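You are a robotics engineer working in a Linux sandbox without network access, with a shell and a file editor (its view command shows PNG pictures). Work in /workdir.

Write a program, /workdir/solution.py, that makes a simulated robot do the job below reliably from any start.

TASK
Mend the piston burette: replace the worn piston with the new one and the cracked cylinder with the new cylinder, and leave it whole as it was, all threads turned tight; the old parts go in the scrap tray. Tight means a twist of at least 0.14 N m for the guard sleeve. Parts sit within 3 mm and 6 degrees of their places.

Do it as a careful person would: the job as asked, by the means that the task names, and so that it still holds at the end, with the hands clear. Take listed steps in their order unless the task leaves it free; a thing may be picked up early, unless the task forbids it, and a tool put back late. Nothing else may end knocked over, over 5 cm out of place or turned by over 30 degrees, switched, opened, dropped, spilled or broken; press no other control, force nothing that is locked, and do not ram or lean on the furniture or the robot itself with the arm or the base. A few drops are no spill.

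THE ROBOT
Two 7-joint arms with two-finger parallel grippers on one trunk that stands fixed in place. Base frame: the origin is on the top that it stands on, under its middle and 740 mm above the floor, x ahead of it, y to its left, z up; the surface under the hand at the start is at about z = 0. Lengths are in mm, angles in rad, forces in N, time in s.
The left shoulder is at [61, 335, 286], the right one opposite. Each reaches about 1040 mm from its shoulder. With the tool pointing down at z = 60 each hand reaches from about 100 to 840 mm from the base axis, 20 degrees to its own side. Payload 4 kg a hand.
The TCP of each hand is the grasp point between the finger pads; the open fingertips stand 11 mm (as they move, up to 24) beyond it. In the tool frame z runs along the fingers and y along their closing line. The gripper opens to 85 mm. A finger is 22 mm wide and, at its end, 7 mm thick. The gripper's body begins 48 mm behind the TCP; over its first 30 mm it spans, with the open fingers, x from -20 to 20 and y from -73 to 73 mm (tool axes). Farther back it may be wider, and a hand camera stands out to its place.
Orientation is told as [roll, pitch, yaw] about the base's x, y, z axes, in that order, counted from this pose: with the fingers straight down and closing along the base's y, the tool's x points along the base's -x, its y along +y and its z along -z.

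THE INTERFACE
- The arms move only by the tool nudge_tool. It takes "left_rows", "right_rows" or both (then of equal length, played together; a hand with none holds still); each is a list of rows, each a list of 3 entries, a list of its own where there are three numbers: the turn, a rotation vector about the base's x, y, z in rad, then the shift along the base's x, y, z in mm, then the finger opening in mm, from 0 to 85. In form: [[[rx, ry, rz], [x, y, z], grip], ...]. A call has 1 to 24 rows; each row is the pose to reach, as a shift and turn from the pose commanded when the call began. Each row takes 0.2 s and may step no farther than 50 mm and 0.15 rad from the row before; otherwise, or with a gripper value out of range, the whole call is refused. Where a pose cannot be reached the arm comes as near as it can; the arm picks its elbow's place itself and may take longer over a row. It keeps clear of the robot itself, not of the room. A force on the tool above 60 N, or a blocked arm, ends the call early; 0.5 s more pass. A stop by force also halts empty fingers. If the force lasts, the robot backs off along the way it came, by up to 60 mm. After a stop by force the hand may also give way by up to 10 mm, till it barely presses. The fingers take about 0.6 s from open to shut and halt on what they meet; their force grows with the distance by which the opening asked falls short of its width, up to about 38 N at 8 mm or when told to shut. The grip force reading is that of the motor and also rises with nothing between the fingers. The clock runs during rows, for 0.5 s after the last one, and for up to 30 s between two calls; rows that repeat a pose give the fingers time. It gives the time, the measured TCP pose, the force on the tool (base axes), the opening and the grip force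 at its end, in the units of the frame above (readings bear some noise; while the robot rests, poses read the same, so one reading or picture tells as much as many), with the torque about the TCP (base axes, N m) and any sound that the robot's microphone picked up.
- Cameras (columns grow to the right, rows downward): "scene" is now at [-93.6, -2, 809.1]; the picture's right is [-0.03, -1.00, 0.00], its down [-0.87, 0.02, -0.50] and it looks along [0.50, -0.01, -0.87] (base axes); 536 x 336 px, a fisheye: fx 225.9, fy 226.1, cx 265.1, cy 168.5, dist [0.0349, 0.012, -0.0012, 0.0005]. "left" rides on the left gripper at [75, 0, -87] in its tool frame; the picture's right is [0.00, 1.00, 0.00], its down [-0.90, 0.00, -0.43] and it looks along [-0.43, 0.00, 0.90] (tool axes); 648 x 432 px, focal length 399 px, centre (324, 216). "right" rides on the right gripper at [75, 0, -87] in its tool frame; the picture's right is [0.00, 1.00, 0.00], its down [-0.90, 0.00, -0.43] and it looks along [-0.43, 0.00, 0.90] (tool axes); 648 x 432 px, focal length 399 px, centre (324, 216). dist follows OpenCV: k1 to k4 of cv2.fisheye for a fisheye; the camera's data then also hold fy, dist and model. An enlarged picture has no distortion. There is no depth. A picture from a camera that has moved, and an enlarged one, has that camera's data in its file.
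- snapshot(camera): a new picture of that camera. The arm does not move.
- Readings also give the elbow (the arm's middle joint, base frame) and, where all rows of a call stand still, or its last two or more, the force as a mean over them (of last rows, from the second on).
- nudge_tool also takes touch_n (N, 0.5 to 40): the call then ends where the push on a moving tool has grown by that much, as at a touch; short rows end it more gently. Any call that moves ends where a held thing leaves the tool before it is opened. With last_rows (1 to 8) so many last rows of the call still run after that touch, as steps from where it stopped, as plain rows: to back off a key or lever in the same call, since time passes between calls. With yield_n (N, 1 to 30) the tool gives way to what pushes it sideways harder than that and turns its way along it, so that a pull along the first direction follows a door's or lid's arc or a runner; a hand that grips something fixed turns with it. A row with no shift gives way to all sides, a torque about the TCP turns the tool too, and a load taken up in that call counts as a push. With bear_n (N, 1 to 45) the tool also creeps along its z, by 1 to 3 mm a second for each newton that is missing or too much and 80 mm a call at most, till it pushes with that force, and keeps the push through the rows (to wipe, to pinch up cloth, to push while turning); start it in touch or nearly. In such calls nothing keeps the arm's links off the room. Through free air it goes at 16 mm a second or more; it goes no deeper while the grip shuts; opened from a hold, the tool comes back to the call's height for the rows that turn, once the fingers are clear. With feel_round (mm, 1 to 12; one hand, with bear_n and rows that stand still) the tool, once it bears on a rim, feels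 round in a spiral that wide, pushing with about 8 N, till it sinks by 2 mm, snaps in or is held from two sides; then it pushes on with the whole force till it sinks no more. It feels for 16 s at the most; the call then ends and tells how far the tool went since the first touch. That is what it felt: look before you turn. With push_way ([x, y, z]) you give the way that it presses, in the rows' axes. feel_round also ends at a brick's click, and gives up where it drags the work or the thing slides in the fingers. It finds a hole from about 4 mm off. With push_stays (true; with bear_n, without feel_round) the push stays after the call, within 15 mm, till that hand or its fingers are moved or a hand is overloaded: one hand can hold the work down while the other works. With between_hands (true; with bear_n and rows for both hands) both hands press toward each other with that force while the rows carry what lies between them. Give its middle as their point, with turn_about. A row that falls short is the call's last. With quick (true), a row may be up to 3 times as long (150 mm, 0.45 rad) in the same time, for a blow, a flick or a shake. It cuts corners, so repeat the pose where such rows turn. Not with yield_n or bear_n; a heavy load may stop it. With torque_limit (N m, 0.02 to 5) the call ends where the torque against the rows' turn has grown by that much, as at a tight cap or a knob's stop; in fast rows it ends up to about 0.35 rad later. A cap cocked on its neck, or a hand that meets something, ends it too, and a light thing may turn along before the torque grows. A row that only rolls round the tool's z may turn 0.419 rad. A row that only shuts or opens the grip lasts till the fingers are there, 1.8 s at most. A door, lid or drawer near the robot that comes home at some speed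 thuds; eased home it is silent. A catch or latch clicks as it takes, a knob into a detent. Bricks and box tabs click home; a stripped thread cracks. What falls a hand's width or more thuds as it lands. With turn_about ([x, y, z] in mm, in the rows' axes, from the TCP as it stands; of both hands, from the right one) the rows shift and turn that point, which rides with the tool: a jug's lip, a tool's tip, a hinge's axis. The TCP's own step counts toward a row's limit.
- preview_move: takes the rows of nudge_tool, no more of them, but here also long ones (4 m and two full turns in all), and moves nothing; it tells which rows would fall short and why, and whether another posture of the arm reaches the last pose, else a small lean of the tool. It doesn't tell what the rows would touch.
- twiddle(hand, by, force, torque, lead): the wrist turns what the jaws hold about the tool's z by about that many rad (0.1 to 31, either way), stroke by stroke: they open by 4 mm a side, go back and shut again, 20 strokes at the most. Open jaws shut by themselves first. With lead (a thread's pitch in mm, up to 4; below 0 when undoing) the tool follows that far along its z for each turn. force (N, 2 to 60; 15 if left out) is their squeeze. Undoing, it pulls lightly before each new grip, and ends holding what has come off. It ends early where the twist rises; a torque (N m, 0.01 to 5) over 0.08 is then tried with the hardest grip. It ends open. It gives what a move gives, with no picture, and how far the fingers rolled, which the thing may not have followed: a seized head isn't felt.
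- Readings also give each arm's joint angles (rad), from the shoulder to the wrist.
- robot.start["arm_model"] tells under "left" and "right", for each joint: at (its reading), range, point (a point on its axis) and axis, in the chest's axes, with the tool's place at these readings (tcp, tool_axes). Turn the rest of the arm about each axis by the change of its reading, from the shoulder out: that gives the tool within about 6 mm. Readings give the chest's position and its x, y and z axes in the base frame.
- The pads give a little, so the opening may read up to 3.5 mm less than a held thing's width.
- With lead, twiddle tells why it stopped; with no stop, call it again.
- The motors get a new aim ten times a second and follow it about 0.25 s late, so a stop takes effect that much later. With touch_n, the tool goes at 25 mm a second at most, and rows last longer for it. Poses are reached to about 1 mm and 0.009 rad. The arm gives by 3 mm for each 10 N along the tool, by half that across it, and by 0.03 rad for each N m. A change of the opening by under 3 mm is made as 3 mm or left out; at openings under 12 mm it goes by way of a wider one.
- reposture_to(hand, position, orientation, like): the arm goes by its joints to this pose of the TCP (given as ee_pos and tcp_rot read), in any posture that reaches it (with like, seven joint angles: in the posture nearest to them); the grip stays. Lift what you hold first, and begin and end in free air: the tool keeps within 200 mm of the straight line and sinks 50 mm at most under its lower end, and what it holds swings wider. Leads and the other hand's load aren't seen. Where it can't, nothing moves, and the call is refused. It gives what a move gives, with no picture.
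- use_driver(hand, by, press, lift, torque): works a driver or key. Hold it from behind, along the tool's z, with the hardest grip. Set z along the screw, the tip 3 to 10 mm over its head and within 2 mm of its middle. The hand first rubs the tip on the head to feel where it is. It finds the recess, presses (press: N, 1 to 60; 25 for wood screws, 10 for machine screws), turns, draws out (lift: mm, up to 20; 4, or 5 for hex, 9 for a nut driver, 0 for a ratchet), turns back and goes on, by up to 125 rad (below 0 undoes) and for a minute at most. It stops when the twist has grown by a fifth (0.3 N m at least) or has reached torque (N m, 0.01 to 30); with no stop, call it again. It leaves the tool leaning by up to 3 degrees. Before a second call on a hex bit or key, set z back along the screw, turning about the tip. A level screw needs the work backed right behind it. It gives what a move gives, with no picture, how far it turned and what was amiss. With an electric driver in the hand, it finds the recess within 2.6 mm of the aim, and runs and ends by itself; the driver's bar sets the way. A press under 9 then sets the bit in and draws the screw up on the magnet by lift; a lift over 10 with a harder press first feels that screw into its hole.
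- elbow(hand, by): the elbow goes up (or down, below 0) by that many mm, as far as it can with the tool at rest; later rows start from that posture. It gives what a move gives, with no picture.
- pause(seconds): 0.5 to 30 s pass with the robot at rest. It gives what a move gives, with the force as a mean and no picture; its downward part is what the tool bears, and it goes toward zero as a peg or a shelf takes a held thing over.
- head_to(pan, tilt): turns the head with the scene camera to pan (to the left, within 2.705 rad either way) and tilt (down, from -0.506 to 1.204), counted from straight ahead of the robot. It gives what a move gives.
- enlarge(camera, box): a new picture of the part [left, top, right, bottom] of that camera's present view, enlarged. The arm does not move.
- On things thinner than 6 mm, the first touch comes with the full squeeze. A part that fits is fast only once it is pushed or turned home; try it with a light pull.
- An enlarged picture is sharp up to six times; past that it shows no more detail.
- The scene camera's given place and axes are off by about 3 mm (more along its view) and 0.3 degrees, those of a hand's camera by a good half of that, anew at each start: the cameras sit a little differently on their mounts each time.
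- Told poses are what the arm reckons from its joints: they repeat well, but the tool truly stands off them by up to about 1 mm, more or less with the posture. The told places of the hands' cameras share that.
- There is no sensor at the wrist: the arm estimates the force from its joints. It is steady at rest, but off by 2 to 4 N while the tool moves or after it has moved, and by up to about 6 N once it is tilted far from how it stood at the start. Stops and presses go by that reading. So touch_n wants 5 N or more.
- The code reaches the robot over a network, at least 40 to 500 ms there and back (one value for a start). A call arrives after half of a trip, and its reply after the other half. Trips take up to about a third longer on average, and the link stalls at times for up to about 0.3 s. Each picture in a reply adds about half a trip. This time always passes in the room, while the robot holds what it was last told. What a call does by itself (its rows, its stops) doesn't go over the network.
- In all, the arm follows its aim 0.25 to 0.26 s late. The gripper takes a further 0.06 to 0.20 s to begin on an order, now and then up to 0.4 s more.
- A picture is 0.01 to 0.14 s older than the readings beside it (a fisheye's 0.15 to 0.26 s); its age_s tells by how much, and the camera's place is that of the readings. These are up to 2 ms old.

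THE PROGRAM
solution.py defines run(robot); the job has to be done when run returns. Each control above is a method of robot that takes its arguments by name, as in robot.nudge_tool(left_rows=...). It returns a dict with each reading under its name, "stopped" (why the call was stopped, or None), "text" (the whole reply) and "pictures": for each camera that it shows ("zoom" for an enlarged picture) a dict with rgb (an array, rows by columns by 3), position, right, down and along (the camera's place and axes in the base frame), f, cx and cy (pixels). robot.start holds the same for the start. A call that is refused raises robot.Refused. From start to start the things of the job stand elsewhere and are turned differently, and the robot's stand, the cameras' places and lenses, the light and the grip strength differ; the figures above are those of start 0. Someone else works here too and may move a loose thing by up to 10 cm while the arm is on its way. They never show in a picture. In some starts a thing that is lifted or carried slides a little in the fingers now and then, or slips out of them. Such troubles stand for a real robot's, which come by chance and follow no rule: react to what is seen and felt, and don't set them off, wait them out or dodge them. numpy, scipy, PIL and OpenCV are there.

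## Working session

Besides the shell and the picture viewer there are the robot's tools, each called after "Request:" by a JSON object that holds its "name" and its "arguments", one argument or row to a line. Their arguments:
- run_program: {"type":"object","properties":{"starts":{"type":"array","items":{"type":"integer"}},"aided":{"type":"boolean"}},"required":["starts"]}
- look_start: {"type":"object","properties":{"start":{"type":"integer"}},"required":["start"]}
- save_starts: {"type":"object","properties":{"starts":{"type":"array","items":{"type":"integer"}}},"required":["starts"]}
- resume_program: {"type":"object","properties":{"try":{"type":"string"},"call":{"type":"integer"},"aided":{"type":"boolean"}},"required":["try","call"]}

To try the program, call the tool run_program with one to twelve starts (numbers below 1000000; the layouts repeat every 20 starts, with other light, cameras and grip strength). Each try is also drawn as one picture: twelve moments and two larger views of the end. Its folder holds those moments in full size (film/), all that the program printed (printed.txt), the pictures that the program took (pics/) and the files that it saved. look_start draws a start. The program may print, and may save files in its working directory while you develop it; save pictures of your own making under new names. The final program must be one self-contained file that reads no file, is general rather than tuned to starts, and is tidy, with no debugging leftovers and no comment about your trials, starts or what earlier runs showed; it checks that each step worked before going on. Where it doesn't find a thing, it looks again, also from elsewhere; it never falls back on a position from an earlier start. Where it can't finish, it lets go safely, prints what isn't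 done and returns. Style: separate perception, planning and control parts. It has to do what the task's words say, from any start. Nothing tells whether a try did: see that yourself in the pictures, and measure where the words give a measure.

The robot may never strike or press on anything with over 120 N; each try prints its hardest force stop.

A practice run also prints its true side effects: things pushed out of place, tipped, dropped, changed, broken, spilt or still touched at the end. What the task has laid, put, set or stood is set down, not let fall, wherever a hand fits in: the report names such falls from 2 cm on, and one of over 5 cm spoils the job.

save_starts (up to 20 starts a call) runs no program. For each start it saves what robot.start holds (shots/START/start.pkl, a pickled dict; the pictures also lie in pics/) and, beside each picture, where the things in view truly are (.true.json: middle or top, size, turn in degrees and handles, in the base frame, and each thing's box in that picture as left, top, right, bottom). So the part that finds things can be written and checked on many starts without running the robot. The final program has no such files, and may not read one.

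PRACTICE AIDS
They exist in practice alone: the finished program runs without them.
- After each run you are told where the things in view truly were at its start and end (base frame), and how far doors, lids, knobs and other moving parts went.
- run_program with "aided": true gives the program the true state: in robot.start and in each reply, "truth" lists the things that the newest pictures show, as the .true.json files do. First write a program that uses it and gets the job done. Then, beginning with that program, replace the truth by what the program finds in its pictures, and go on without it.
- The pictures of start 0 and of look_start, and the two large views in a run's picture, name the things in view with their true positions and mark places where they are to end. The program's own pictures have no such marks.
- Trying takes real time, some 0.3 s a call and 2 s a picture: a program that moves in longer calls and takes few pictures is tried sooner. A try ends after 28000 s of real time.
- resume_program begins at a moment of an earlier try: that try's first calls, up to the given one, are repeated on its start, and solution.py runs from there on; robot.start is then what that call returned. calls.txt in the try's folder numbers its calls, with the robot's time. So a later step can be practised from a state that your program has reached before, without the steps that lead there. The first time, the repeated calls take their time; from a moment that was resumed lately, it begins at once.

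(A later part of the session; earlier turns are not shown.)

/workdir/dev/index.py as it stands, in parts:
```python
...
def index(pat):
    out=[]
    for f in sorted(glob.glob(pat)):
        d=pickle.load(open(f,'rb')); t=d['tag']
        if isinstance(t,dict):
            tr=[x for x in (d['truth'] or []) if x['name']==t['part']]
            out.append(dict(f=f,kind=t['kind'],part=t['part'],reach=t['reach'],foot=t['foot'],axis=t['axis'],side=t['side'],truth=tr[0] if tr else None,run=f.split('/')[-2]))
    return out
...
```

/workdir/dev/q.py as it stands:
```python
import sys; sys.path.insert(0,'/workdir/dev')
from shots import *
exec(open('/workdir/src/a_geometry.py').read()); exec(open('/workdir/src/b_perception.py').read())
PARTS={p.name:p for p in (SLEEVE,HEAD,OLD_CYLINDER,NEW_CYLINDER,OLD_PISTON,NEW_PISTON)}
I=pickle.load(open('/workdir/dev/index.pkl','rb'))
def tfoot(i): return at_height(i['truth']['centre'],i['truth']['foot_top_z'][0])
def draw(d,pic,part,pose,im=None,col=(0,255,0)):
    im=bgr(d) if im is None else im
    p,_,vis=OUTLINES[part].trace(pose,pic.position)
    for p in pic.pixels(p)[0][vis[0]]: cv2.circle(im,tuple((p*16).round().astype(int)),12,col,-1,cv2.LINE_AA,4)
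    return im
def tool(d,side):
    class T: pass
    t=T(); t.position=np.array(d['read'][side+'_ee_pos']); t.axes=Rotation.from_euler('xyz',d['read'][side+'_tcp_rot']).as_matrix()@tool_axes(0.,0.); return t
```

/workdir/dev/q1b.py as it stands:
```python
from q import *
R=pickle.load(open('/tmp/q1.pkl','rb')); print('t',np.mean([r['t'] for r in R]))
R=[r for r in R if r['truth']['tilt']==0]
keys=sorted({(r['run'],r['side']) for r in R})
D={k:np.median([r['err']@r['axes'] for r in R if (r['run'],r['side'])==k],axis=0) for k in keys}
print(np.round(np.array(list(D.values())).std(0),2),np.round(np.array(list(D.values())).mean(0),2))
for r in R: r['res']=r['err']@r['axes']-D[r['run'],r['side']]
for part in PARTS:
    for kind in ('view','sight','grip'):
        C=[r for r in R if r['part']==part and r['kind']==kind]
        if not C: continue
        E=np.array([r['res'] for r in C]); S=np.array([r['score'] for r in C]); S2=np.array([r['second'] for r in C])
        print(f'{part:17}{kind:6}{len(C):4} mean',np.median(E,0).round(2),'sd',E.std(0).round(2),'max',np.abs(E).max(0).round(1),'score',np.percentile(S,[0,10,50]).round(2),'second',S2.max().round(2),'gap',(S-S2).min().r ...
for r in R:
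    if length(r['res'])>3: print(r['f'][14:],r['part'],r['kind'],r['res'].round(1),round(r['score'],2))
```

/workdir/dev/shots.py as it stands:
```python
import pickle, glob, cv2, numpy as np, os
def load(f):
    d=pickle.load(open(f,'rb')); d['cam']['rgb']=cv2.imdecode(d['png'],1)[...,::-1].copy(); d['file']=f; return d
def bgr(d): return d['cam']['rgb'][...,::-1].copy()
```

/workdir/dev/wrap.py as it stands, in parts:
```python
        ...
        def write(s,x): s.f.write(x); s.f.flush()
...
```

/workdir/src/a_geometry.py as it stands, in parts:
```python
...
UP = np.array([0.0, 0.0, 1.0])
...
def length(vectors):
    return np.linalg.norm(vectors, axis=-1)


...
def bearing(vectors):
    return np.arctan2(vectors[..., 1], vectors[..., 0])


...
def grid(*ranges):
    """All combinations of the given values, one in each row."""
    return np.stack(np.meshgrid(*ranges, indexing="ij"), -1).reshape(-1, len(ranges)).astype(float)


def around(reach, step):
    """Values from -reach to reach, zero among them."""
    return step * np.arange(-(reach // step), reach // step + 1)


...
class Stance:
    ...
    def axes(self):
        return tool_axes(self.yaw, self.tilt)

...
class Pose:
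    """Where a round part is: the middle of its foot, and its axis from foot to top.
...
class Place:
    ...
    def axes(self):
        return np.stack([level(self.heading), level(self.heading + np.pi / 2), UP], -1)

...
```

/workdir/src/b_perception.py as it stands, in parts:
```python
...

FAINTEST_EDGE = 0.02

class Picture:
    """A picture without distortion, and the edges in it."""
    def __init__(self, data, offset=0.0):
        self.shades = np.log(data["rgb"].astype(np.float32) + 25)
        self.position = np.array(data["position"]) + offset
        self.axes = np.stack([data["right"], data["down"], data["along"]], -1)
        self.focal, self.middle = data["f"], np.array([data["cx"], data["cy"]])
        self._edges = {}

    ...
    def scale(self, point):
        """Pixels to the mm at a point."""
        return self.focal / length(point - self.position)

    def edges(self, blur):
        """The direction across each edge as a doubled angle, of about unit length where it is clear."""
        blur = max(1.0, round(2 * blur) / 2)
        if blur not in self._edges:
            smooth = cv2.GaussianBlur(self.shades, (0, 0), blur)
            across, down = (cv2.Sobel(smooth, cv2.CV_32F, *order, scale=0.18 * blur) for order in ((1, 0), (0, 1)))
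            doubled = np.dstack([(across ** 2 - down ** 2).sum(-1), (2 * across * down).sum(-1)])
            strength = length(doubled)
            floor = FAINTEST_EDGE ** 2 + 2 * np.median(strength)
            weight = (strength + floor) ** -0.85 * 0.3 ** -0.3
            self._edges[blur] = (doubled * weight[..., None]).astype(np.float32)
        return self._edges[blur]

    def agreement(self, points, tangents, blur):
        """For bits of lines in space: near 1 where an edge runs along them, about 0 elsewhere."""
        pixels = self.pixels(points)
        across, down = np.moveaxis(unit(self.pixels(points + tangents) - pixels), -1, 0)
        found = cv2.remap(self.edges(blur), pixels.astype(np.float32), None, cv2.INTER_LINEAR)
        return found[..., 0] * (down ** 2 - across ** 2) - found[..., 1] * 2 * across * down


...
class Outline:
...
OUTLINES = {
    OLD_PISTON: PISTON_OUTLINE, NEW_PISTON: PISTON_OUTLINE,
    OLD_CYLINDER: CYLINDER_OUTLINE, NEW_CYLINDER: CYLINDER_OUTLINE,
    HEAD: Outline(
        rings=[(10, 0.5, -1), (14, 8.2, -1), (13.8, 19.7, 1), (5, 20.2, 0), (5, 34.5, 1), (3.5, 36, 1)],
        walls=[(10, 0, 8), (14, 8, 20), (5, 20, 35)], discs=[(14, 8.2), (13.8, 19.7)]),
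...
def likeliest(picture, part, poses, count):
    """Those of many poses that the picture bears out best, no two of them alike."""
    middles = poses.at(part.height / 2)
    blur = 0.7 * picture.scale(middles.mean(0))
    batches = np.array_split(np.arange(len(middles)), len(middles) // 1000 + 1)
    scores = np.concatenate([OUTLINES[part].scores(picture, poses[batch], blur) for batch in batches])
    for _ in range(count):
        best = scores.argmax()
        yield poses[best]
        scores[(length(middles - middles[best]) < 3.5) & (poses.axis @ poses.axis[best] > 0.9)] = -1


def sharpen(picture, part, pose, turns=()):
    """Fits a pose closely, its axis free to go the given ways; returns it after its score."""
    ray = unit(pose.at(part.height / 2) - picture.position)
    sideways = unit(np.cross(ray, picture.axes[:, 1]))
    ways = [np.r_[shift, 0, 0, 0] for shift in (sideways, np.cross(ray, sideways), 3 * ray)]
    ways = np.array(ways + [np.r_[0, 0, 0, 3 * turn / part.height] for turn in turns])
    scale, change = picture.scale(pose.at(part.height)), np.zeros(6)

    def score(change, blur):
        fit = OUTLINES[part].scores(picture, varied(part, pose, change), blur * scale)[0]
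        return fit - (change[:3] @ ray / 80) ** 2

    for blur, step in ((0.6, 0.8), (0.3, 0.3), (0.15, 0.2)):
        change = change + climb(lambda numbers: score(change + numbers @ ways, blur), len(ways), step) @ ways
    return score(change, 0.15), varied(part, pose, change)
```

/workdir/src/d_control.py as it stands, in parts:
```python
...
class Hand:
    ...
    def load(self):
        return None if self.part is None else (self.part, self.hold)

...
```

View /workdir/pics/m.png

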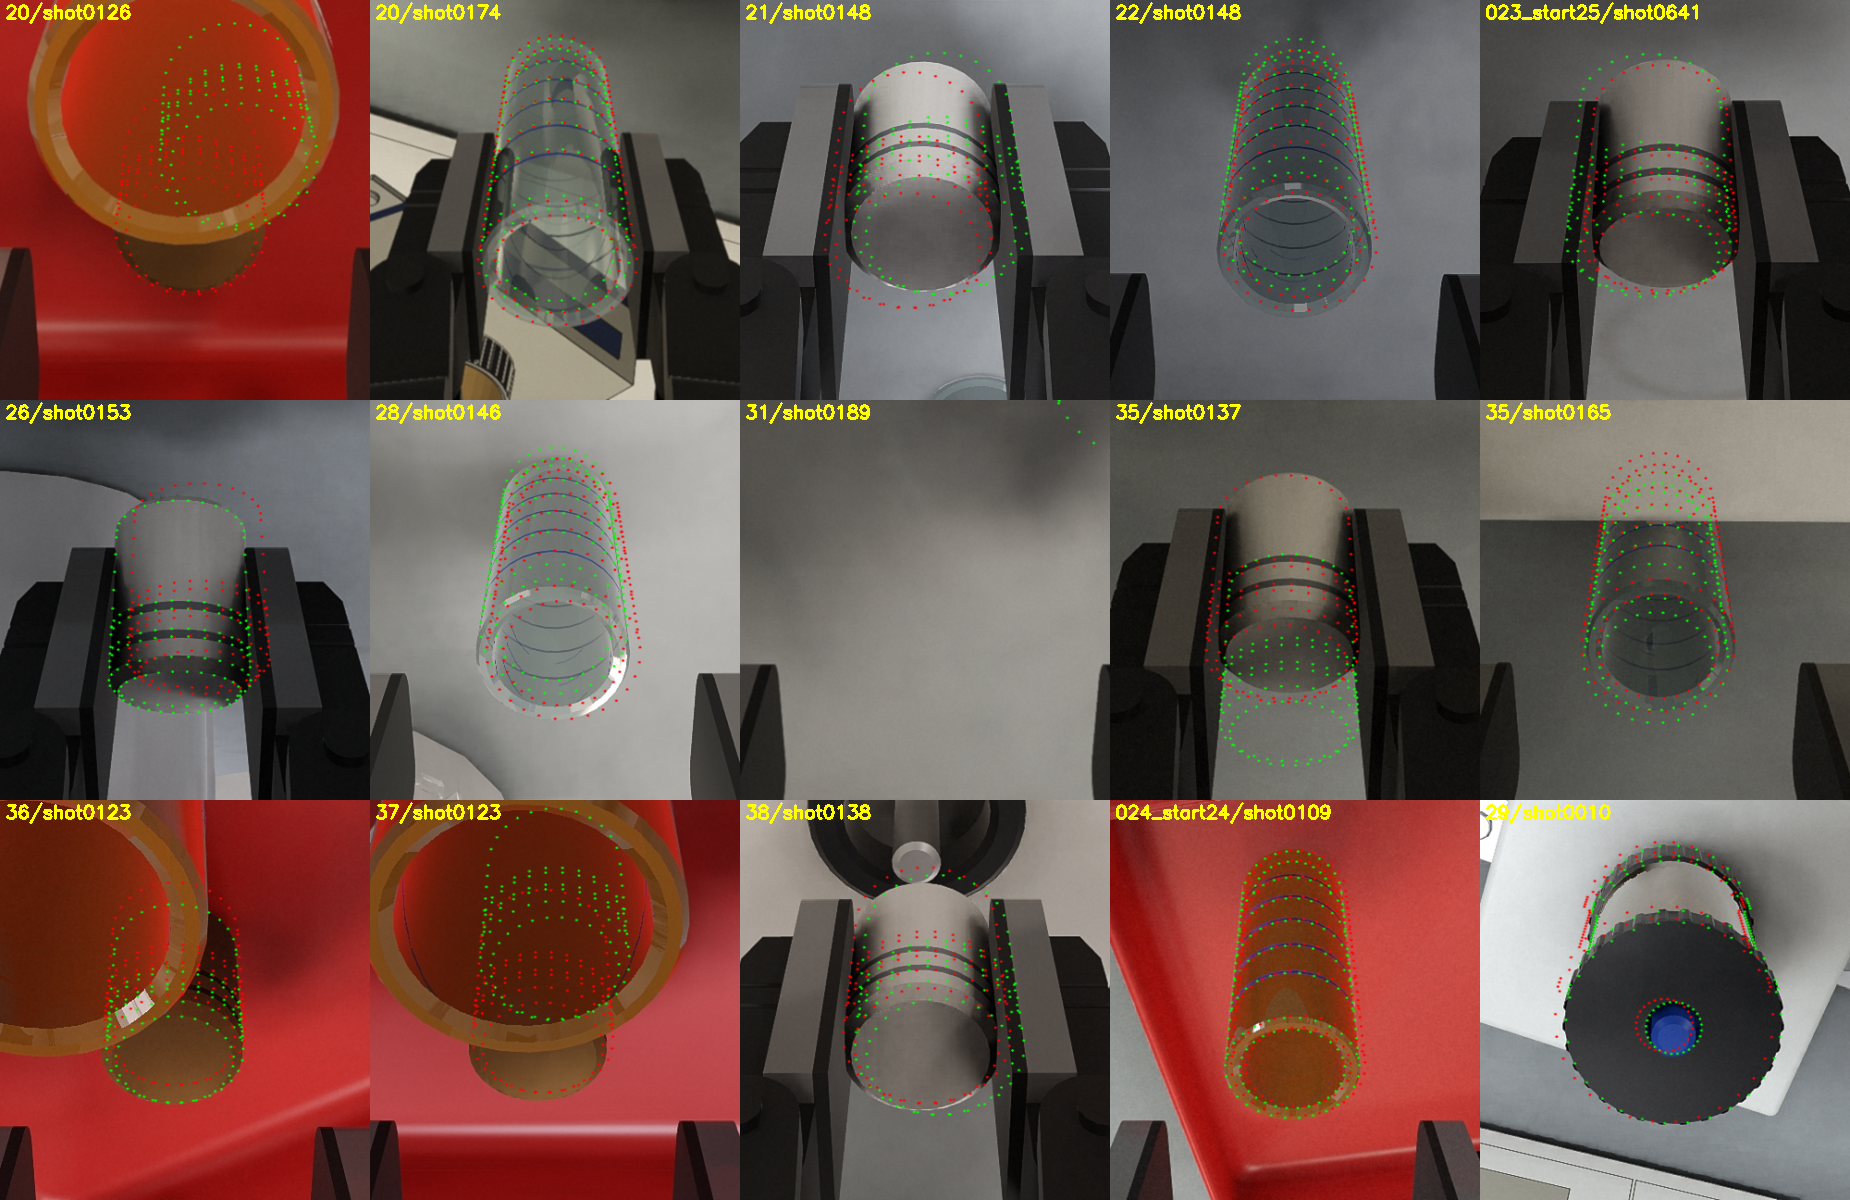

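```bash
cd /workdir/dev; cat > q1d.py <<'E'
from q import *
R=pickle.load(open('/tmp/q1.pkl','rb'))
R=[r for r in R if r['truth']['tilt']==0 and r['score']>0.6]
for run in ('024_start29','023_start21','024_start36'):
    print(run)
    for r in [r for r in R if r['run']==run and r['part'] in('guard sleeve','valve head')]:
        m=(r['cam']-r['tcp'])@r['axes']
        print(r['f'][-8:-4],r['kind'][:4],r['part'][:5],'mount',m.round(2),'dist %3.0f'%length(r['fit']+UP*PARTS[r['part']].height-r['cam']),'yaw %5.2f'%(bearing(r['axes'][:,1])-np.pi/2),'err tool',(r['err']@r['axes']).round(2),'base',r['err'].round(2), r['truth']['centre'])
E
python3 q1d.py
```

```text
024_start29
0010 view guard mount [ 74.55   1.01 -88.65] dist 207 yaw  0.35 err tool [-1.49  2.2   2.07] base [ 0.66  2.59 -2.06] [258.0, 50.0, 92.0]
0013 view guard mount [ 75.97   0.43 -88.27] dist 147 yaw -1.25 err tool [0.99 1.1  0.56] base [ 0.74  1.29 -0.56] [258.0, 50.0, 92.0]
0016 view guard mount [ 75.6   -1.12 -88.45] dist 206 yaw -2.85 err tool [-0.17 -1.36  1.47] base [-0.55  1.26 -1.46] [258.0, 50.0, 92.0]
0019 view guard mount [ 74.3   -0.32 -88.6 ] dist 148 yaw -4.45 err tool [-2.21 -0.03  0.4 ] base [-0.54  2.14 -0.4 ] [258.0, 50.0, 92.0]
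0025 sigh guard mount [ 76.3   -0.53 -88.8 ] dist 207 yaw -2.09 err tool [ 0.78 -0.18  2.08] base [ 0.24  0.77 -2.08] [258.0, 50.0, 92.0]
0060 grip guard mount [ 74.16   1.24 -88.9 ] dist 111 yaw  0.35 err tool [-1.14  1.74  0.31] base [ 0.47  2.03 -0.31] [258.0, 50.0, 202.0]
0064 grip guard mount [ 76.21  -0.38 -88.63] dist 111 yaw -2.09 err tool [ 1.16 -0.1   0.32] base [ 0.49  1.05 -0.32] [138.0, 89.0, 95.0]
0069 sigh guard mount [ 76.02  -0.68 -88.53] dist 151 yaw -2.09 err tool [ 0.45 -0.45  0.53] base [-0.17  0.61 -0.53] [139.0, 90.0, 45.0]
0074 sigh valve mount [ 75.87  -1.   -88.55] dist 147 yaw -2.09 err tool [ 1.34 -0.28  0.39] base [ 0.42  1.3  -0.39] [258.0, 50.0, 125.0]
0079 grip valve mount [ 76.01  -0.63 -88.12] dist 114 yaw -2.09 err tool [-0.03 -0.11  1.26] base [-0.1   0.03 -1.26] [258.0, 50.0, 168.0]
0082 grip valve mount [ 76.08  -0.51 -88.27] dist 113 yaw -1.75 err tool [0.9  0.64 0.93] base [ 0.79  0.78 -0.92] [258.0, 310.0, 65.0]
0087 sigh valve mount [ 76.23  -0.   -87.9 ] dist 150 yaw -1.75 err tool [ 2.42  0.52 -0.56] base [0.93 2.29 0.57] [258.0, 310.0, 18.0]
0169 sigh valve mount [ 7.615e+01  3.000e-02 -8.908e+01] dist 149 yaw -1.92 err tool [ 2.17  0.34 -0.58] base [1.07 1.93 0.57] [258.0, 310.0, 18.0]
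0173 grip valve mount [ 76.29   0.   -88.5 ] dist 113 yaw -1.92 err tool [1.2  0.81 1.02] base [ 1.17  0.86 -1.02] [258.0, 310.0, 65.0]
0182 sigh valve mount [ 76.23  -0.19 -88.62] dist 151 yaw -2.09 err tool [1.64 0.33 0.4 ] base [ 1.1   1.26 -0.39] [258.0, 50.0, 125.0]
0187 sigh guard mount [ 75.98  -0.25 -88.89] dist 151 yaw -2.27 err tool [ 0.36 -0.59  0.63] base [-0.22  0.65 -0.64] [139.0, 90.0, 45.0]
0191 grip guard mount [ 75.77  -0.15 -88.4 ] dist 111 yaw -2.27 err tool [ 0.93 -0.24  0.14] base [ 0.41  0.86 -0.13] [139.0, 90.0, 95.0]
0194 grip guard mount [ 76.46  -0.26 -88.67] dist 111 yaw -2.10 err tool [0.62 0.34 0.47] base [ 0.6   0.37 -0.47] [258.0, 50.0, 202.0]
0201 sigh guard mount [ 76.18  -0.32 -88.92] dist 152 yaw -2.09 err tool [ 0.93 -0.27  0.84] base [ 0.24  0.95 -0.83] [258.0, 50.0, 98.0]
0249 sigh guard mount [ 74.91   1.34 -88.45] dist 152 yaw -0.05 err tool [-0.4   2.23  0.66] base [ 0.5   2.21 -0.66] [258.0, 50.0, 92.0]
023_start21
0009 view guard mount [ 74.33   0.61 -87.78] dist 208 yaw -1.67 err tool [-1.92  0.35  3.86] base [ 0.17 -1.94 -3.87] [308.0, 0.0, 92.0]
0012 view guard mount [ 75.74   1.17 -87.6 ] dist 148 yaw -3.27 err tool [-0.56  1.43  2.75] base [-0.74 -1.36 -2.75] [308.0, 0.0, 92.0]
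0015 view guard mount [ 75.66  -0.5  -87.45] dist 207 yaw  1.42 err tool [0.56 0.18 3.14] base [-0.25 -0.53 -3.14] [308.0, 0.0, 92.0]
0018 view guard mount [ 74.61  -0.68 -87.65] dist 147 yaw -0.19 err tool [-0.78 -0.98  2.84] base [ 0.58 -1.1  -2.84] [308.0, 0.0, 92.0]
0024 sigh guard mount [ 75.85   0.34 -87.3 ] dist 207 yaw -4.02 err tool [0.02 1.07 3.6 ] base [-0.81 -0.7  -3.6 ] [308.0, 0.0, 92.0]
0059 grip guard mount [ 74.39   0.33 -87.2 ] dist 112 yaw -1.67 err tool [-1.65 -0.09  3.  ] base [-0.25 -1.64 -3.  ] [308.0, 1.0, 201.0]
0063 grip guard mount [ 76.08  -0.26 -88.05] dist 112 yaw -4.54 err tool [-0.11  0.15  2.69] base [-0.18  0.09 -2.69] [148.0, -100.0, 95.0]
0068 sigh guard mount [ 75.54  -0.12 -86.8 ] dist 153 yaw -4.54 err tool [0.39 0.53 3.3 ] base [-0.44 -0.49 -3.3 ] [148.0, -100.0, 45.0]
0073 sigh valve mount [ 76.02   0.18 -87.95] dist 148 yaw -4.01 err tool [0.8  1.24 2.23] base [-0.43 -1.41 -2.24] [308.0, 0.0, 125.0]
0086 sigh valve mount [ 76.03  -0.16 -87.25] dist 152 yaw -4.01 err tool [0.66 1.09 3.17] base [-0.4  -1.22 -3.17] [409.0, -100.0, 18.0]
0220 sigh valve mount [ 75.76   0.22 -87.75] dist 151 yaw -4.01 err tool [1.14 1.11 1.75] base [-0.12 -1.58 -1.75] [409.0, -100.0, 18.0]
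0224 grip valve mount [ 75.46  -0.21 -87.05] dist 115 yaw -4.01 err tool [-0.6   1.5   3.76] base [-1.54 -0.5  -3.76] [410.0, -99.0, 65.0]
0227 grip valve mount [ 76.16  -0.27 -87.35] dist 115 yaw -4.01 err tool [-0.18  1.54  2.87] base [-1.29 -0.85 -2.87] [309.0, 1.0, 168.0]
0233 sigh valve mount [ 7.565e+01  6.000e-02 -8.738e+01] dist 151 yaw -4.01 err tool [0.08 1.24 2.25] base [-0.9  -0.86 -2.25] [309.0, 0.0, 125.0]
0238 sigh guard mount [ 7.594e+01 -7.000e-02 -8.790e+01] dist 153 yaw -4.54 err tool [0.68 0.7  3.17] base [-0.57 -0.8  -3.16] [148.0, -100.0, 45.0]
0242 grip guard mount [ 75.86  -0.3  -86.85] dist 112 yaw -4.54 err tool [0.97 1.09 2.8 ] base [-0.91 -1.13 -2.8 ] [149.0, -100.0, 95.0]
0245 grip guard mount [ 7.561e+01 -4.000e-02 -8.767e+01] dist 111 yaw -4.01 err tool [-0.22  1.42  2.44] base [-1.21 -0.75 -2.45] [309.0, 0.0, 202.0]
0252 sigh guard mount [ 7.579e+01  4.000e-02 -8.750e+01] dist 153 yaw -4.01 err tool [0.03 1.12 3.08] base [-0.83 -0.76 -3.08] [308.0, 0.0, 98.0]
0312 sigh guard mount [ 74.8    1.12 -87.35] dist 153 yaw -2.26 err tool [-1.64  0.78  2.65] base [-0.44 -1.76 -2.66] [308.0, 0.0, 92.0]
024_start36
0010 view guard mount [ 74.43  -0.52 -88.15] dist 206 yaw  0.18 err tool [-2.97 -2.04  0.68] base [ 3.29 -1.47 -0.68] [308.0, 0.0, 92.0]
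0013 view guard mount [ 74.27   0.89 -88.27] dist 146 yaw -1.41 err tool [-2.76 -1.01 -0.89] base [-0.55 -2.88  0.9 ] [308.0, 0.0, 92.0]
0016 view guard mount [ 75.65   0.38 -88.1 ] dist 205 yaw -3.02 err tool [-2.04 -1.2  -0.52] base [-2.17  0.94  0.52] [308.0, 0.0, 92.0]
0019 view guard mount [ 75.12  -0.9  -88.15] dist 146 yaw -4.61 err tool [-2.25 -2.09 -0.96] base [1.86 2.45 0.96] [308.0, 0.0, 92.0]
0025 sigh guard mount [ 75.05   1.06 -88.28] dist 206 yaw -2.27 err tool [-2.88 -0.76  0.34] base [-2.43 -1.71 -0.35] [308.0, 0.0, 92.0]
0060 grip guard mount [ 74.63  -0.53 -88.23] dist 110 yaw  0.18 err tool [-2.74 -1.98 -1.64] base [ 3.06 -1.46  1.62] [308.0, 0.0, 202.0]
0064 grip guard mount [ 75.29   0.97 -88.55] dist 115 yaw -2.09 err tool [-2.73 -1.11 -1.69] base [-2.32 -1.81  1.7 ] [229.0, 200.0, 89.0]
0069 sigh guard mount [ 75.18   0.67 -88.1 ] dist 156 yaw -2.09 err tool [-2.41 -1.36 -0.81] base [-2.38 -1.41  0.81] [228.0, 199.0, 45.0]
0074 sigh valve mount [ 75.11   0.71 -88.55] dist 145 yaw -2.27 err tool [-1.34 -1.16 -2.16] base [-1.76 -0.27  2.16] [308.0, 0.0, 125.0]
0079 grip valve mount [ 75.23   0.63 -88.05] dist 113 yaw -2.27 err tool [-2.19 -1.24 -0.25] base [-2.36 -0.88  0.25] [308.0, 0.0, 169.0]
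0082 grip valve mount [ 74.8    0.94 -88.2 ] dist 113 yaw -1.57 err tool [-2.5  -1.15 -0.58] base [-1.16 -2.5   0.57] [128.0, 120.0, 65.0]
0087 sigh valve mount [ 74.55   0.52 -87.91] dist 149 yaw -1.57 err tool [-1.51 -0.81 -2.07] base [-0.79 -1.52  2.07] [128.0, 120.0, 18.0]
0167 sigh valve mount [ 74.93   0.67 -88.23] dist 148 yaw -1.57 err tool [-0.97 -0.84 -2.57] base [-0.81 -0.96  2.58] [128.0, 120.0, 18.0]
0186 sigh guard mount [ 74.66   0.81 -88.33] dist 150 yaw -1.92 err tool [-2.33 -1.37 -1.61] base [-2.07 -1.72  1.63] [228.0, 199.0, 45.0]
0190 grip guard mount [ 74.86   0.86 -87.9 ] dist 110 yaw -1.92 err tool [-2.99 -1.06 -2.05] base [-2.01 -2.45  2.07] [229.0, 200.0, 95.0]
0193 grip guard mount [ 75.08   0.6  -88.18] dist 110 yaw -2.27 err tool [-2.19 -1.04 -1.63] base [-2.2  -1.    1.65] [308.0, 0.0, 202.0]
0200 sigh guard mount [ 74.88   0.47 -88.23] dist 151 yaw -2.27 err tool [-2.5  -1.12 -0.76] base [-2.46 -1.19  0.77] [308.0, 0.0, 98.0]
0253 sigh guard mount [ 7.416e+01 -5.000e-02 -8.835e+01] dist 150 yaw -0.17 err tool [-2.75 -1.61 -1.64] base [ 2.45 -2.05  1.63] [308.0, 0.0, 92.0]
```

```bash
cd /workdir/dev; cat > q1e.py <<'E'
from q import *
R=pickle.load(open('/tmp/q1.pkl','rb'))
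R=[r for r in R if r['truth']['tilt']==0 and r['score']>0.6 and 'cyl' not in r['part']]
keys=sorted({(r['run'],r['side']) for r in R})
out={0:[],1:[],2:[]}
for k in keys:
    C=[r for r in R if (r['run'],r['side'])==k]
    if len(C)<10: continue
    cams=[pickle.load(open(r['f'],'rb'))['cam'] for r in C]
    rel=[r['axes'].T@np.stack([c['right'],c['down'],c['along']],1) for r,c in zip(C,cams)]
    rv=Rotation.from_matrix(np.array([m@rel[0].T for m in rel])).as_rotvec()
    m=np.array([(r['cam']-r['tcp'])@r['axes'] for r in C])
    A=np.vstack([np.c_[np.eye(3),r['axes'].T[:,:2]] for r in C]); x=np.linalg.lstsq(A,m.ravel(),rcond=None)[0]
    line=f'{k[0]} mount {x[:3].round(1)} base-off {x[3:].round(1)} res {(m.ravel()-A@x).reshape(-1,3).std(0).round(2)} rot sd {rv.std(0).round(4)}'
    for mode in (0,1):
        E=np.array([r['err']@r['axes'] for r in C])-(mode*(m-x[:3]))
        y=np.linalg.lstsq(A,E.ravel(),rcond=None)[0]; res=(E.ravel()-A@y).reshape(-1,3); out[mode].append(res)
        line+=f' | off {y[3:].round(1)} {res.std(0).round(2)}'
    print(line)
for mode in (0,1): print(np.vstack(out[mode]).std(0))
E
python3 q1e.py
```

```text
022_start20 mount [ 75.1  -0.  -87.5] base-off [0.5 0.1] res [0.3  0.18 0.15] rot sd [0.0007 0.0008 0.0007] | off [0.6 0.2] [0.6  0.29 0.85] | off [0.1 0. ] [0.72 0.34 0.82]
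023_start21 mount [ 75.    0.  -87.5] base-off [ 0.5 -0.7] res [0.23 0.25 0.38] rot sd [0.0013 0.001  0.0007] | off [-0.1 -1. ] [0.53 0.29 0.71] | off [-0.6 -0.3] [0.56 0.41 0.76]
023_start22 mount [ 75.1   0.1 -88.5] base-off [-1.1 -0.1] res [0.27 0.16 0.19] rot sd [0.0006 0.0008 0.0007] | off [-0.8  0.2] [0.78 0.33 0.62] | off [0.2 0.4] [0.64 0.36 0.6 ]
023_start23 mount [ 75.   -0.  -88.7] base-off [0.5 1.1] res [0.21 0.18 0.23] rot sd [0.001  0.0008 0.0006] | off [0.3 1.1] [0.59 0.23 0.61] | off [-0.2  0. ] [0.56 0.21 0.62]
023_start24 mount [ 74.7  -0.2 -88.6] base-off [ 1.4 -0.4] res [0.24 0.22 0.25] rot sd [0.0007 0.001  0.0006] | off [ 1.3 -1. ] [0.61 0.28 0.61] | off [-0.1 -0.6] [0.63 0.3  0.61]
023_start25 mount [ 74.9   0.1 -88.5] base-off [-1.  -0.3] res [0.21 0.21 0.26] rot sd [0.0009 0.001  0.0005] | off [-1.1 -0. ] [0.7  0.33 0.66] | off [-0.1  0.2] [0.7  0.37 0.62]
023_start26 mount [ 74.8   0.  -88.3] base-off [1.  0.4] res [0.23 0.14 0.22] rot sd [0.0007 0.0007 0.0007] | off [1.5 0.5] [0.74 0.29 0.69] | off [0.5 0.2] [0.65 0.3  0.67]
023_start27 mount [ 75.   -0.  -88.4] base-off [ 0.1 -0.9] res [0.21 0.26 0.29] rot sd [0.0006 0.0007 0.0006] | off [-0.3 -0.6] [0.68 0.25 0.78] | off [-0.3  0.3] [0.65 0.37 0.86]
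023_start28 mount [ 75.1  -0.1 -88.2] base-off [0.1 0.7] res [0.18 0.12 0.21] rot sd [0.0008 0.001  0.0006] | off [0.3 1. ] [0.5  0.25 0.61] | off [0.1 0.3] [0.52 0.23 0.67]
024_start24 mount [ 75.1   0.  -88.6] base-off [ 1.1 -0. ] res [0.21 0.19 0.2 ] rot sd [0.0007 0.0007 0.0007] | off [ 0.8 -0.3] [0.54 0.32 0.75] | off [-0.2 -0.3] [0.53 0.35 0.74]
024_start25 mount [ 75.   -0.1 -88.5] base-off [-0.9 -0.3] res [0.25 0.21 0.29] rot sd [0.001  0.001  0.0005] | off [-0.8 -0.1] [0.52 0.23 0.61] | off [0.1 0.1] [0.5  0.23 0.7 ]
024_start29 mount [ 75.    0.  -88.6] base-off [0.2 1.1] res [0.26 0.24 0.28] rot sd [0.001  0.001  0.0005] | off [0.1 1.6] [0.65 0.28 0.7 ] | off [-0.1  0.4] [0.6  0.32 0.77]
024_start30 mount [ 75.1  -0.  -88.1] base-off [-0.5 -0.6] res [0.17 0.17 0.25] rot sd [0.0009 0.0008 0.0006] | off [-0.4 -0.5] [0.45 0.21 0.7 ] | off [0.1 0.1] [0.52 0.26 0.72]
024_start31 mount [ 75.   -0.1 -88.1] base-off [0.4 0.6] res [0.26 0.25 0.28] rot sd [0.0007 0.0008 0.0007] | off [-0.   0.7] [0.73 0.27 0.67] | off [-0.4  0. ] [0.68 0.38 0.77]
024_start32 mount [ 75.1   0.  -88.2] base-off [-0.8 -0.2] res [0.23 0.17 0.27] rot sd [0.0008 0.001  0.0008] | off [-0.9 -0.2] [0.45 0.29 0.67] | off [-0.1 -0.1] [0.4  0.29 0.7 ]
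024_start34 mount [ 75.    0.  -87.4] base-off [0.7 0.1] res [0.19 0.18 0.36] rot sd [0.0009 0.001  0.0009] | off [0.7 0.3] [0.53 0.29 0.64] | off [-0.1  0.2] [0.54 0.37 0.87]
024_start35 mount [ 75.2   0.  -87.5] base-off [-0.  -0.7] res [0.18 0.33 0.39] rot sd [0.001  0.0011 0.0015] | off [-0.2 -0.7] [0.52 0.32 0.6 ] | off [-0.2  0. ] [0.53 0.4  0.63]
024_start36 mount [ 74.9   0.  -88.2] base-off [ 0.7 -0.3] res [0.19 0.17 0.2 ] rot sd [0.0009 0.0006 0.0007] | off [ 0.4 -0.2] [0.58 0.23 0.79] | off [-0.3  0.2] [0.56 0.24 0.78]
024_start37 mount [ 75.   -0.  -88.4] base-off [ 0.1 -0.9] res [0.18 0.18 0.24] rot sd [0.001  0.0009 0.0007] | off [-0.4 -0.8] [0.66 0.32 0.65] | off [-0.6  0.1] [0.64 0.32 0.56]
024_start38 mount [ 75.    0.1 -87.4] base-off [-0.4  0.3] res [0.19 0.26 0.26] rot sd [0.0009 0.0008 0.0008] | off [0.1 0.7] [0.43 0.24 0.41] | off [0.5 0.4] [0.53 0.27 0.51]
[0.60043785 0.28619631 0.67311339]
[0.59034178 0.32671385 0.70072824]
```

```bash
cd /workdir; python3 - <<'E'
s=open('src/b_perception.py').read()
i=s.index('    def edges(self, blur):'); j=s.index('    def agreement(')
s=s[:i]+'''    def edges(self, blur):
        """The direction across each edge as a doubled angle, of about unit length where it is clear."""
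        blur = round(2 * blur) / 2
        if blur in self._edges:
            return self._edges[blur]
        if blur > 0:
            self._edges[blur] = cv2.GaussianBlur(self.edges(0), (0, 0), blur)
        else:
            smooth = cv2.GaussianBlur(self.shades, (0, 0), 1.0)
            across, down = (cv2.Sobel(smooth, cv2.CV_32F, *order, scale=0.2) for order in ((1, 0), (0, 1)))
            doubled = np.dstack([(across ** 2 - down ** 2).sum(-1), (2 * across * down).sum(-1)])
            strength = length(doubled)
            weight = 1.3 * (strength + FAINTEST_EDGE ** 2 + 2 * np.median(strength)) ** -0.9
            self._edges[blur] = (doubled * weight[..., None]).astype(np.float32)
        return self._edges[blur]

'''+s[j:]
s=s.replace('FAINTEST_EDGE = 0.02','FAINTEST_EDGE = 0.01')
s=s.replace('blur = 0.7 * picture.scale(middles.mean(0))','blur = 0.4 * picture.scale(middles.mean(0))')
s=s.replace('for blur, step in ((0.6, 0.8), (0.3, 0.3), (0.15, 0.2)):','for blur, step in ((0.4, 0.6), (0.12, 0.25)):').replace('score(change, 0.15)','score(change, 0.12)')
s=s.replace('< 3.5) &','< 2.5) &')
open('src/b_perception.py','w').write(s)
E
cd dev; cat > q1.py <<'E'
from q import *
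import time
from multiprocessing import Pool
cv2.setNumThreads(1)
def one(i):
    d=load(i['f']); T=tool(d,i['side']); d['cam']['position']=T.position+T.axes@[75,0,-87]
    pic=Picture(d['cam']); part=PARTS[i['part']]; t=time.time()
    rng=np.random.default_rng(1); g=tfoot(i)+np.r_[rng.uniform(-3,3,2),0]
    G=grid(around(10,1),around(10,1),[-2,0,2])+g
    R=[sharpen(pic,part,p) for p in likeliest(pic,part,Pose(G,G*0+UP),4)]
    first=R[0][0]
    R.sort(key=lambda r:-r[0]); s,p=R[0]
    other=[r[0] for r in R if length(r[1].foot-p.foot)>2.5]
    return dict(i,score=s,first=first,second=max(other+[0]),err=p.foot-tfoot(i),axes=T.axes,cam=pic.position,t=time.time()-t,fit=p.foot,tcp=T.position)
if __name__=='__main__':
    C=[i for i in I if i['reach']<50]
    with Pool(2) as P: R=P.map(one,C,10)
    pickle.dump(R,open('/tmp/q1.pkl','wb'))
E
echo "print('first not best',sum(r['first']<r['score']-0.02 for r in R))" >> q1b.py
time OMP_NUM_THREADS=1 python3 q1.py; python3 q1b.py
```

```text
t 0.18113444497187933
[1.38 0.88 1.93] [-0.85 -0.15  1.68]
guard sleeve     view    81 mean [-0.03  0.04  0.11] sd [0.45 0.47 0.62] max [1.4 1.3 1.8] score [0.76 0.81 0.85] second 0.57 gap 0.25
guard sleeve     sight   87 mean [0.   0.02 0.15] sd [0.4  0.34 0.63] max [1.  1.1 1.7] score [0.16 0.8  0.84] second 0.58 gap 0.01
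guard sleeve     grip    57 mean [-0.13 -0.03 -0.3 ] sd [0.44 0.46 0.43] max [1.3 1.2 1.3] score [0.7  0.72 0.78] second 0.49 gap 0.25
valve head       sight   89 mean [ 0.55  0.   -0.56] sd [0.59 0.8  0.54] max [3.7 6.9 2.2] score [0.07 0.67 0.75] second 0.34 gap 0.0
valve head       grip    84 mean [-0.43  0.03  0.45] sd [0.37 0.43 0.4 ] max [1.6 1.2 1.5] score [0.7  0.73 0.76] second 0.32 gap 0.47
cracked cylinder sight   40 mean [ 0.04 -0.04  0.98] sd [0.83 0.33 1.  ] max [1.6 1.1 2.1] score [0.71 0.76 0.8 ] second 0.72 gap 0.06
cracked cylinder grip    17 mean [-0.04 -0.09  0.23] sd [0.82 0.35 0.87] max [1.6 0.8 1.8] score [0.69 0.71 0.75] second 0.55 gap 0.19
new cylinder     sight   38 mean [ 0.89  0.05 -0.81] sd [0.44 0.4  0.6 ] max [1.8 1.3 2.6] score [0.37 0.59 0.68] second 0.54 gap 0.05
new cylinder     grip    35 mean [ 0.65 -0.1  -0.58] sd [0.48 0.37 0.53] max [2.  1.1 1.9] score [0.51 0.55 0.62] second 0.46 gap 0.13
worn piston      sight   58 mean [ 0.23  0.03 -0.04] sd [0.47 0.3  1.12] max [1.9 0.9 7.4] score [0.12 0.46 0.86] second 0.54 gap 0.03
worn piston      grip    52 mean [-0.73 -0.08  0.63] sd [0.49 0.35 0.54] max [2.  0.7 1.7] score [0.61 0.67 0.7 ] second 0.46 gap 0.26
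new piston       sight   64 mean [ 0.38 -0.05 -0.3 ] sd [0.42 0.35 0.34] max [1.  0.9 1.2] score [0.65 0.7  0.76] second 0.5 gap 0.25
new piston       grip    67 mean [-0.55 -0.01  0.42] sd [0.48 0.46 0.46] max [2.2 1.5 2.1] score [0.62 0.69 0.74] second 0.46 gap 0.3
024_start31/shot0164.pkl new cylinder sight [ 1.6 -0.5 -2.6] 0.64
024_start31/shot0189.pkl valve head sight [-3.7 -6.9 -2.2] 0.07
024_start37/shot0123.pkl worn piston sight [-1.9  0.2 -7.4] 0.16
first not best 13
real	1m24.388s
user	2m35.964s
sys	0m9.460s
```

```bash
cd /workdir/dev; cat > q1f.py <<'E'
from q import *
R=pickle.load(open('/tmp/q1.pkl','rb'))
R=[r for r in R if r['truth']['tilt']==0 and r['score']>0.5 and -r['axes'][2,2]>0.995]
keys=sorted({(r['run'],r['side']) for r in R})
def grp(r):
    d=length(r['fit']+UP*PARTS[r['part']].height-r['cam'])
    return (r['part'],r['kind']=='grip',int(d>180), 'bench' if r['truth']['foot_top_z'][0]<6 else 'high')
G=sorted({grp(r) for r in R})
A=np.zeros((len(R)+1,len(keys)+len(G))); 
for n,r in enumerate(R): A[n,keys.index((r['run'],r['side']))]=1; A[n,len(keys)+G.index(grp(r))]=1
A[-1,:len(keys)]=10
E=np.vstack([[r['err']@r['axes'] for r in R],np.zeros(3)])
x=np.linalg.lstsq(A,E,rcond=None)[0]; res=E-A@x
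for g,v in zip(G,x[len(keys):]):
    m=[n for n,r in enumerate(R) if grp(r)==g]
    rel=np.mean([(R[n]['fit']+UP*PARTS[g[0]].height-R[n]['cam'])@R[n]['axes'] for n in m],0)
    print(f'{str(g):48}',len(m),'rel',rel.round(0),'bias',v.round(2),'sd',res[m].std(0).round(2))
E
python3 q1f.py
```

```text
('cracked cylinder', False, 0, 'bench')          16 rel [-76.   0. 133.] bias [-1.38 -0.07  2.86] sd [0.37 0.24 0.32]
('cracked cylinder', False, 0, 'high')           16 rel [-75.  -0. 139.] bias [ 0.01 -0.21  1.31] sd [0.51 0.29 0.68]
('cracked cylinder', True, 0, 'high')            13 rel [-76.   0.  84.] bias [-0.59 -0.2   1.53] sd [0.83 0.34 0.94]
('guard sleeve', False, 0, 'bench')              36 rel [-75.   1. 131.] bias [-0.73 -0.17  1.62] sd [0.38 0.35 0.43]
('guard sleeve', False, 0, 'high')               70 rel [-76.  -0. 128.] bias [-0.88 -0.15  1.56] sd [0.4  0.42 0.38]
('guard sleeve', False, 1, 'high')               61 rel [-76.  -0. 191.] bias [-0.95 -0.08  2.33] sd [0.43 0.42 0.58]
('guard sleeve', True, 0, 'high')                57 rel [-76.  -0.  81.] bias [-0.98 -0.22  1.24] sd [0.4  0.46 0.43]
('new cylinder', False, 0, 'bench')              16 rel [-75.  -0. 129.] bias [-0.05 -0.06  0.98] sd [0.33 0.36 0.49]
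('new cylinder', False, 0, 'high')               7 rel [-75.  -0. 130.] bias [ 0.42 -0.02  0.37] sd [0.4  0.34 0.19]
('new cylinder', True, 0, 'high')                23 rel [-75.  -0.  83.] bias [-0.15 -0.21  0.92] sd [0.32 0.34 0.42]
('new piston', False, 0, 'bench')                18 rel [-76.  -0. 130.] bias [-0.46 -0.13  1.31] sd [0.32 0.32 0.3 ]
('new piston', False, 0, 'high')                 18 rel [-75.  -0. 130.] bias [-0.41 -0.15  1.03] sd [0.4  0.24 0.32]
('new piston', True, 0, 'high')                  40 rel [-77.  -0.  93.] bias [-1.32 -0.13  1.97] sd [0.46 0.44 0.35]
('valve head', False, 0, 'bench')                56 rel [-74.  -0. 129.] bias [-0.19 -0.2   0.81] sd [0.38 0.34 0.32]
('valve head', False, 0, 'high')                 30 rel [-75.   0. 128.] bias [-0.49 -0.15  1.49] sd [0.26 0.21 0.29]
('valve head', True, 0, 'high')                  83 rel [-76.  -0.  83.] bias [-1.28 -0.14  2.05] sd [0.35 0.42 0.39]
('worn piston', False, 0, 'bench')               4 rel [-76.  -0. 132.] bias [-0.32  0.13  1.09] sd [0.32 0.33 0.31]
('worn piston', False, 0, 'high')                5 rel [-76.  -0. 127.] bias [-0.36 -0.31  1.59] sd [0.39 0.32 0.29]
('worn piston', True, 0, 'high')                 8 rel [-77.  -0.  95.] bias [-1.09 -0.2   1.88] sd [0.32 0.47 0.44]
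```

```bash
cd /workdir; python3 - <<'E'
s=open('src/b_perception.py').read()
s=s.replace('np.log(data["rgb"].astype(np.float32) + 25)','data["rgb"].astype(np.float32)').replace('FAINTEST_EDGE = 0.01','FAINTEST_EDGE = 1.0').replace('weight = 1.3 * (strength','weight = 0.55 * (strength')
open('src/b_perception.py','w').write(s)
s=open('dev/q1.py').read()
s=s.replace("    rng=np","    O=OUTLINES[part]; keep=O.bits\n    if i['kind']=='grip': O.bits=keep[:,keep[4]==0]\n    rng=np").replace("    first=R[0][0]","    first=R[0][0]; O.bits=keep")
open('dev/q1.py','w').write(s)
E
cd dev; time OMP_NUM_THREADS=1 python3 q1.py; python3 q1b.py;  python3 q1f.py
```

```text
t 0.1898706908579226
[1.4  0.87 1.89] [-0.8  -0.16  1.58]
guard sleeve     view    81 mean [-0.11  0.07  0.27] sd [0.46 0.46 0.56] max [1.3 1.3 1.9] score [0.8  0.85 0.89] second 0.67 gap 0.23
guard sleeve     sight   87 mean [-0.06  0.    0.23] sd [0.39 0.35 0.57] max [0.9 1.1 1.7] score [0.16 0.81 0.87] second 0.67 gap 0.02
guard sleeve     grip    57 mean [-0.25 -0.09 -0.16] sd [0.43 0.48 0.42] max [1.3 1.2 1.3] score [0.59 0.65 0.71] second 0.39 gap 0.28
valve head       sight   89 mean [ 0.57  0.   -0.61] sd [0.58 0.8  0.51] max [3.7 7.  2.3] score [0.07 0.7  0.76] second 0.3 gap 0.0
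valve head       grip    84 mean [-0.43  0.06  0.4 ] sd [0.38 0.43 0.4 ] max [1.4 1.3 1.4] score [0.66 0.71 0.75] second 0.35 gap 0.44
cracked cylinder sight   40 mean [ 0.25 -0.01  0.68] sd [0.76 0.34 1.  ] max [1.6 1.1 1.8] score [0.73 0.78 0.82] second 0.77 gap 0.06
cracked cylinder grip    17 mean [ 0.96 -0.12 -0.82] sd [0.73 0.31 0.55] max [2.2 0.7 1.3] score [0.75 0.76 0.8 ] second 0.61 gap 0.21
new cylinder     sight   38 mean [ 0.84  0.06 -0.73] sd [0.43 0.4  0.56] max [1.7 1.3 2.4] score [0.38 0.67 0.75] second 0.58 gap 0.05
new cylinder     grip    35 mean [ 0.71 -0.11 -0.69] sd [0.43 0.34 0.51] max [2.  1.1 2. ] score [0.63 0.67 0.7 ] second 0.52 gap 0.18
worn piston      sight   58 mean [ 0.23  0.04 -0.04] sd [1.42 0.87 1.13] max [10.6  6.3  7.8] score [0.14 0.47 0.87] second 0.53 gap 0.01
worn piston      grip    52 mean [-0.64 -0.09  0.44] sd [0.48 0.34 0.53] max [1.8 0.7 1.6] score [0.52 0.59 0.64] second 0.42 gap 0.3
new piston       sight   64 mean [ 0.38 -0.07 -0.26] sd [0.43 0.35 0.32] max [1.  0.9 1.2] score [0.71 0.79 0.86] second 0.48 gap 0.3
new piston       grip    67 mean [-0.4  -0.01  0.2 ] sd [0.46 0.45 0.49] max [2.1 1.5 2.2] score [0.58 0.66 0.74] second 0.42 gap 0.33
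022_start20/shot0126.pkl worn piston sight [10.6  6.3 -1. ] 0.14
024_start31/shot0189.pkl valve head sight [-3.7 -7.  -2.3] 0.07
024_start37/shot0123.pkl worn piston sight [-1.6  0.3 -7.8] 0.18
first not best 15
('cracked cylinder', False, 0, 'bench')          16 rel [-76.   0. 132.] bias [-1.15 -0.06  2.49] sd [0.55 0.25 0.64]
('cracked cylinder', False, 0, 'high')           16 rel [-75.  -0. 139.] bias [ 0.01 -0.2   1.28] sd [0.49 0.3  0.71]
('cracked cylinder', True, 0, 'high')            13 rel [-75.   0.  83.] bias [ 0.01 -0.21  0.87] sd [0.49 0.31 0.58]
('guard sleeve', False, 0, 'bench')              36 rel [-75.   1. 131.] bias [-0.74 -0.17  1.61] sd [0.38 0.36 0.4 ]
('guard sleeve', False, 0, 'high')               70 rel [-76.  -0. 128.] bias [-0.9  -0.14  1.56] sd [0.39 0.41 0.33]
('guard sleeve', False, 1, 'high')               61 rel [-76.  -0. 191.] bias [-0.95 -0.07  2.29] sd [0.42 0.42 0.54]
('guard sleeve', True, 0, 'high')                57 rel [-76.  -0.  81.] bias [-1.02 -0.21  1.26] sd [0.39 0.49 0.42]
('new cylinder', False, 0, 'bench')              16 rel [-75.  -0. 129.] bias [-0.05 -0.06  0.96] sd [0.32 0.35 0.49]
('new cylinder', False, 0, 'high')               7 rel [-75.  -0. 130.] bias [ 0.33 -0.02  0.5 ] sd [0.42 0.34 0.22]
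('new cylinder', True, 0, 'high')                23 rel [-75.  -0.  83.] bias [-0.02 -0.23  0.74] sd [0.26 0.33 0.4 ]
('new piston', False, 0, 'bench')                18 rel [-76.  -0. 130.] bias [-0.47 -0.13  1.31] sd [0.32 0.33 0.26]
('new piston', False, 0, 'high')                 18 rel [-75.  -0. 130.] bias [-0.41 -0.14  1.02] sd [0.43 0.24 0.3 ]
('new piston', True, 0, 'high')                  40 rel [-76.  -0.  93.] bias [-1.19 -0.13  1.78] sd [0.46 0.44 0.35]
('valve head', False, 0, 'bench')                56 rel [-74.  -0. 129.] bias [-0.17 -0.2   0.76] sd [0.38 0.35 0.33]
('valve head', False, 0, 'high')                 30 rel [-75.   0. 128.] bias [-0.4  -0.15  1.3 ] sd [0.27 0.21 0.29]
('valve head', True, 0, 'high')                  83 rel [-76.  -0.  83.] bias [-1.2  -0.13  1.93] sd [0.36 0.42 0.39]
('worn piston', False, 0, 'bench')               4 rel [-76.  -0. 132.] bias [-0.23  0.14  0.89] sd [0.31 0.34 0.31]
('worn piston', False, 0, 'high')                5 rel [-76.  -0. 127.] bias [-0.31 -0.3   1.48] sd [0.42 0.32 0.31]
('worn piston', True, 0, 'high')                 8 rel [-77.  -0.  95.] bias [-0.92 -0.2   1.62] sd [0.35 0.47 0.44]
real	1m27.528s
user	2m41.707s
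sys	0m10.086s
```

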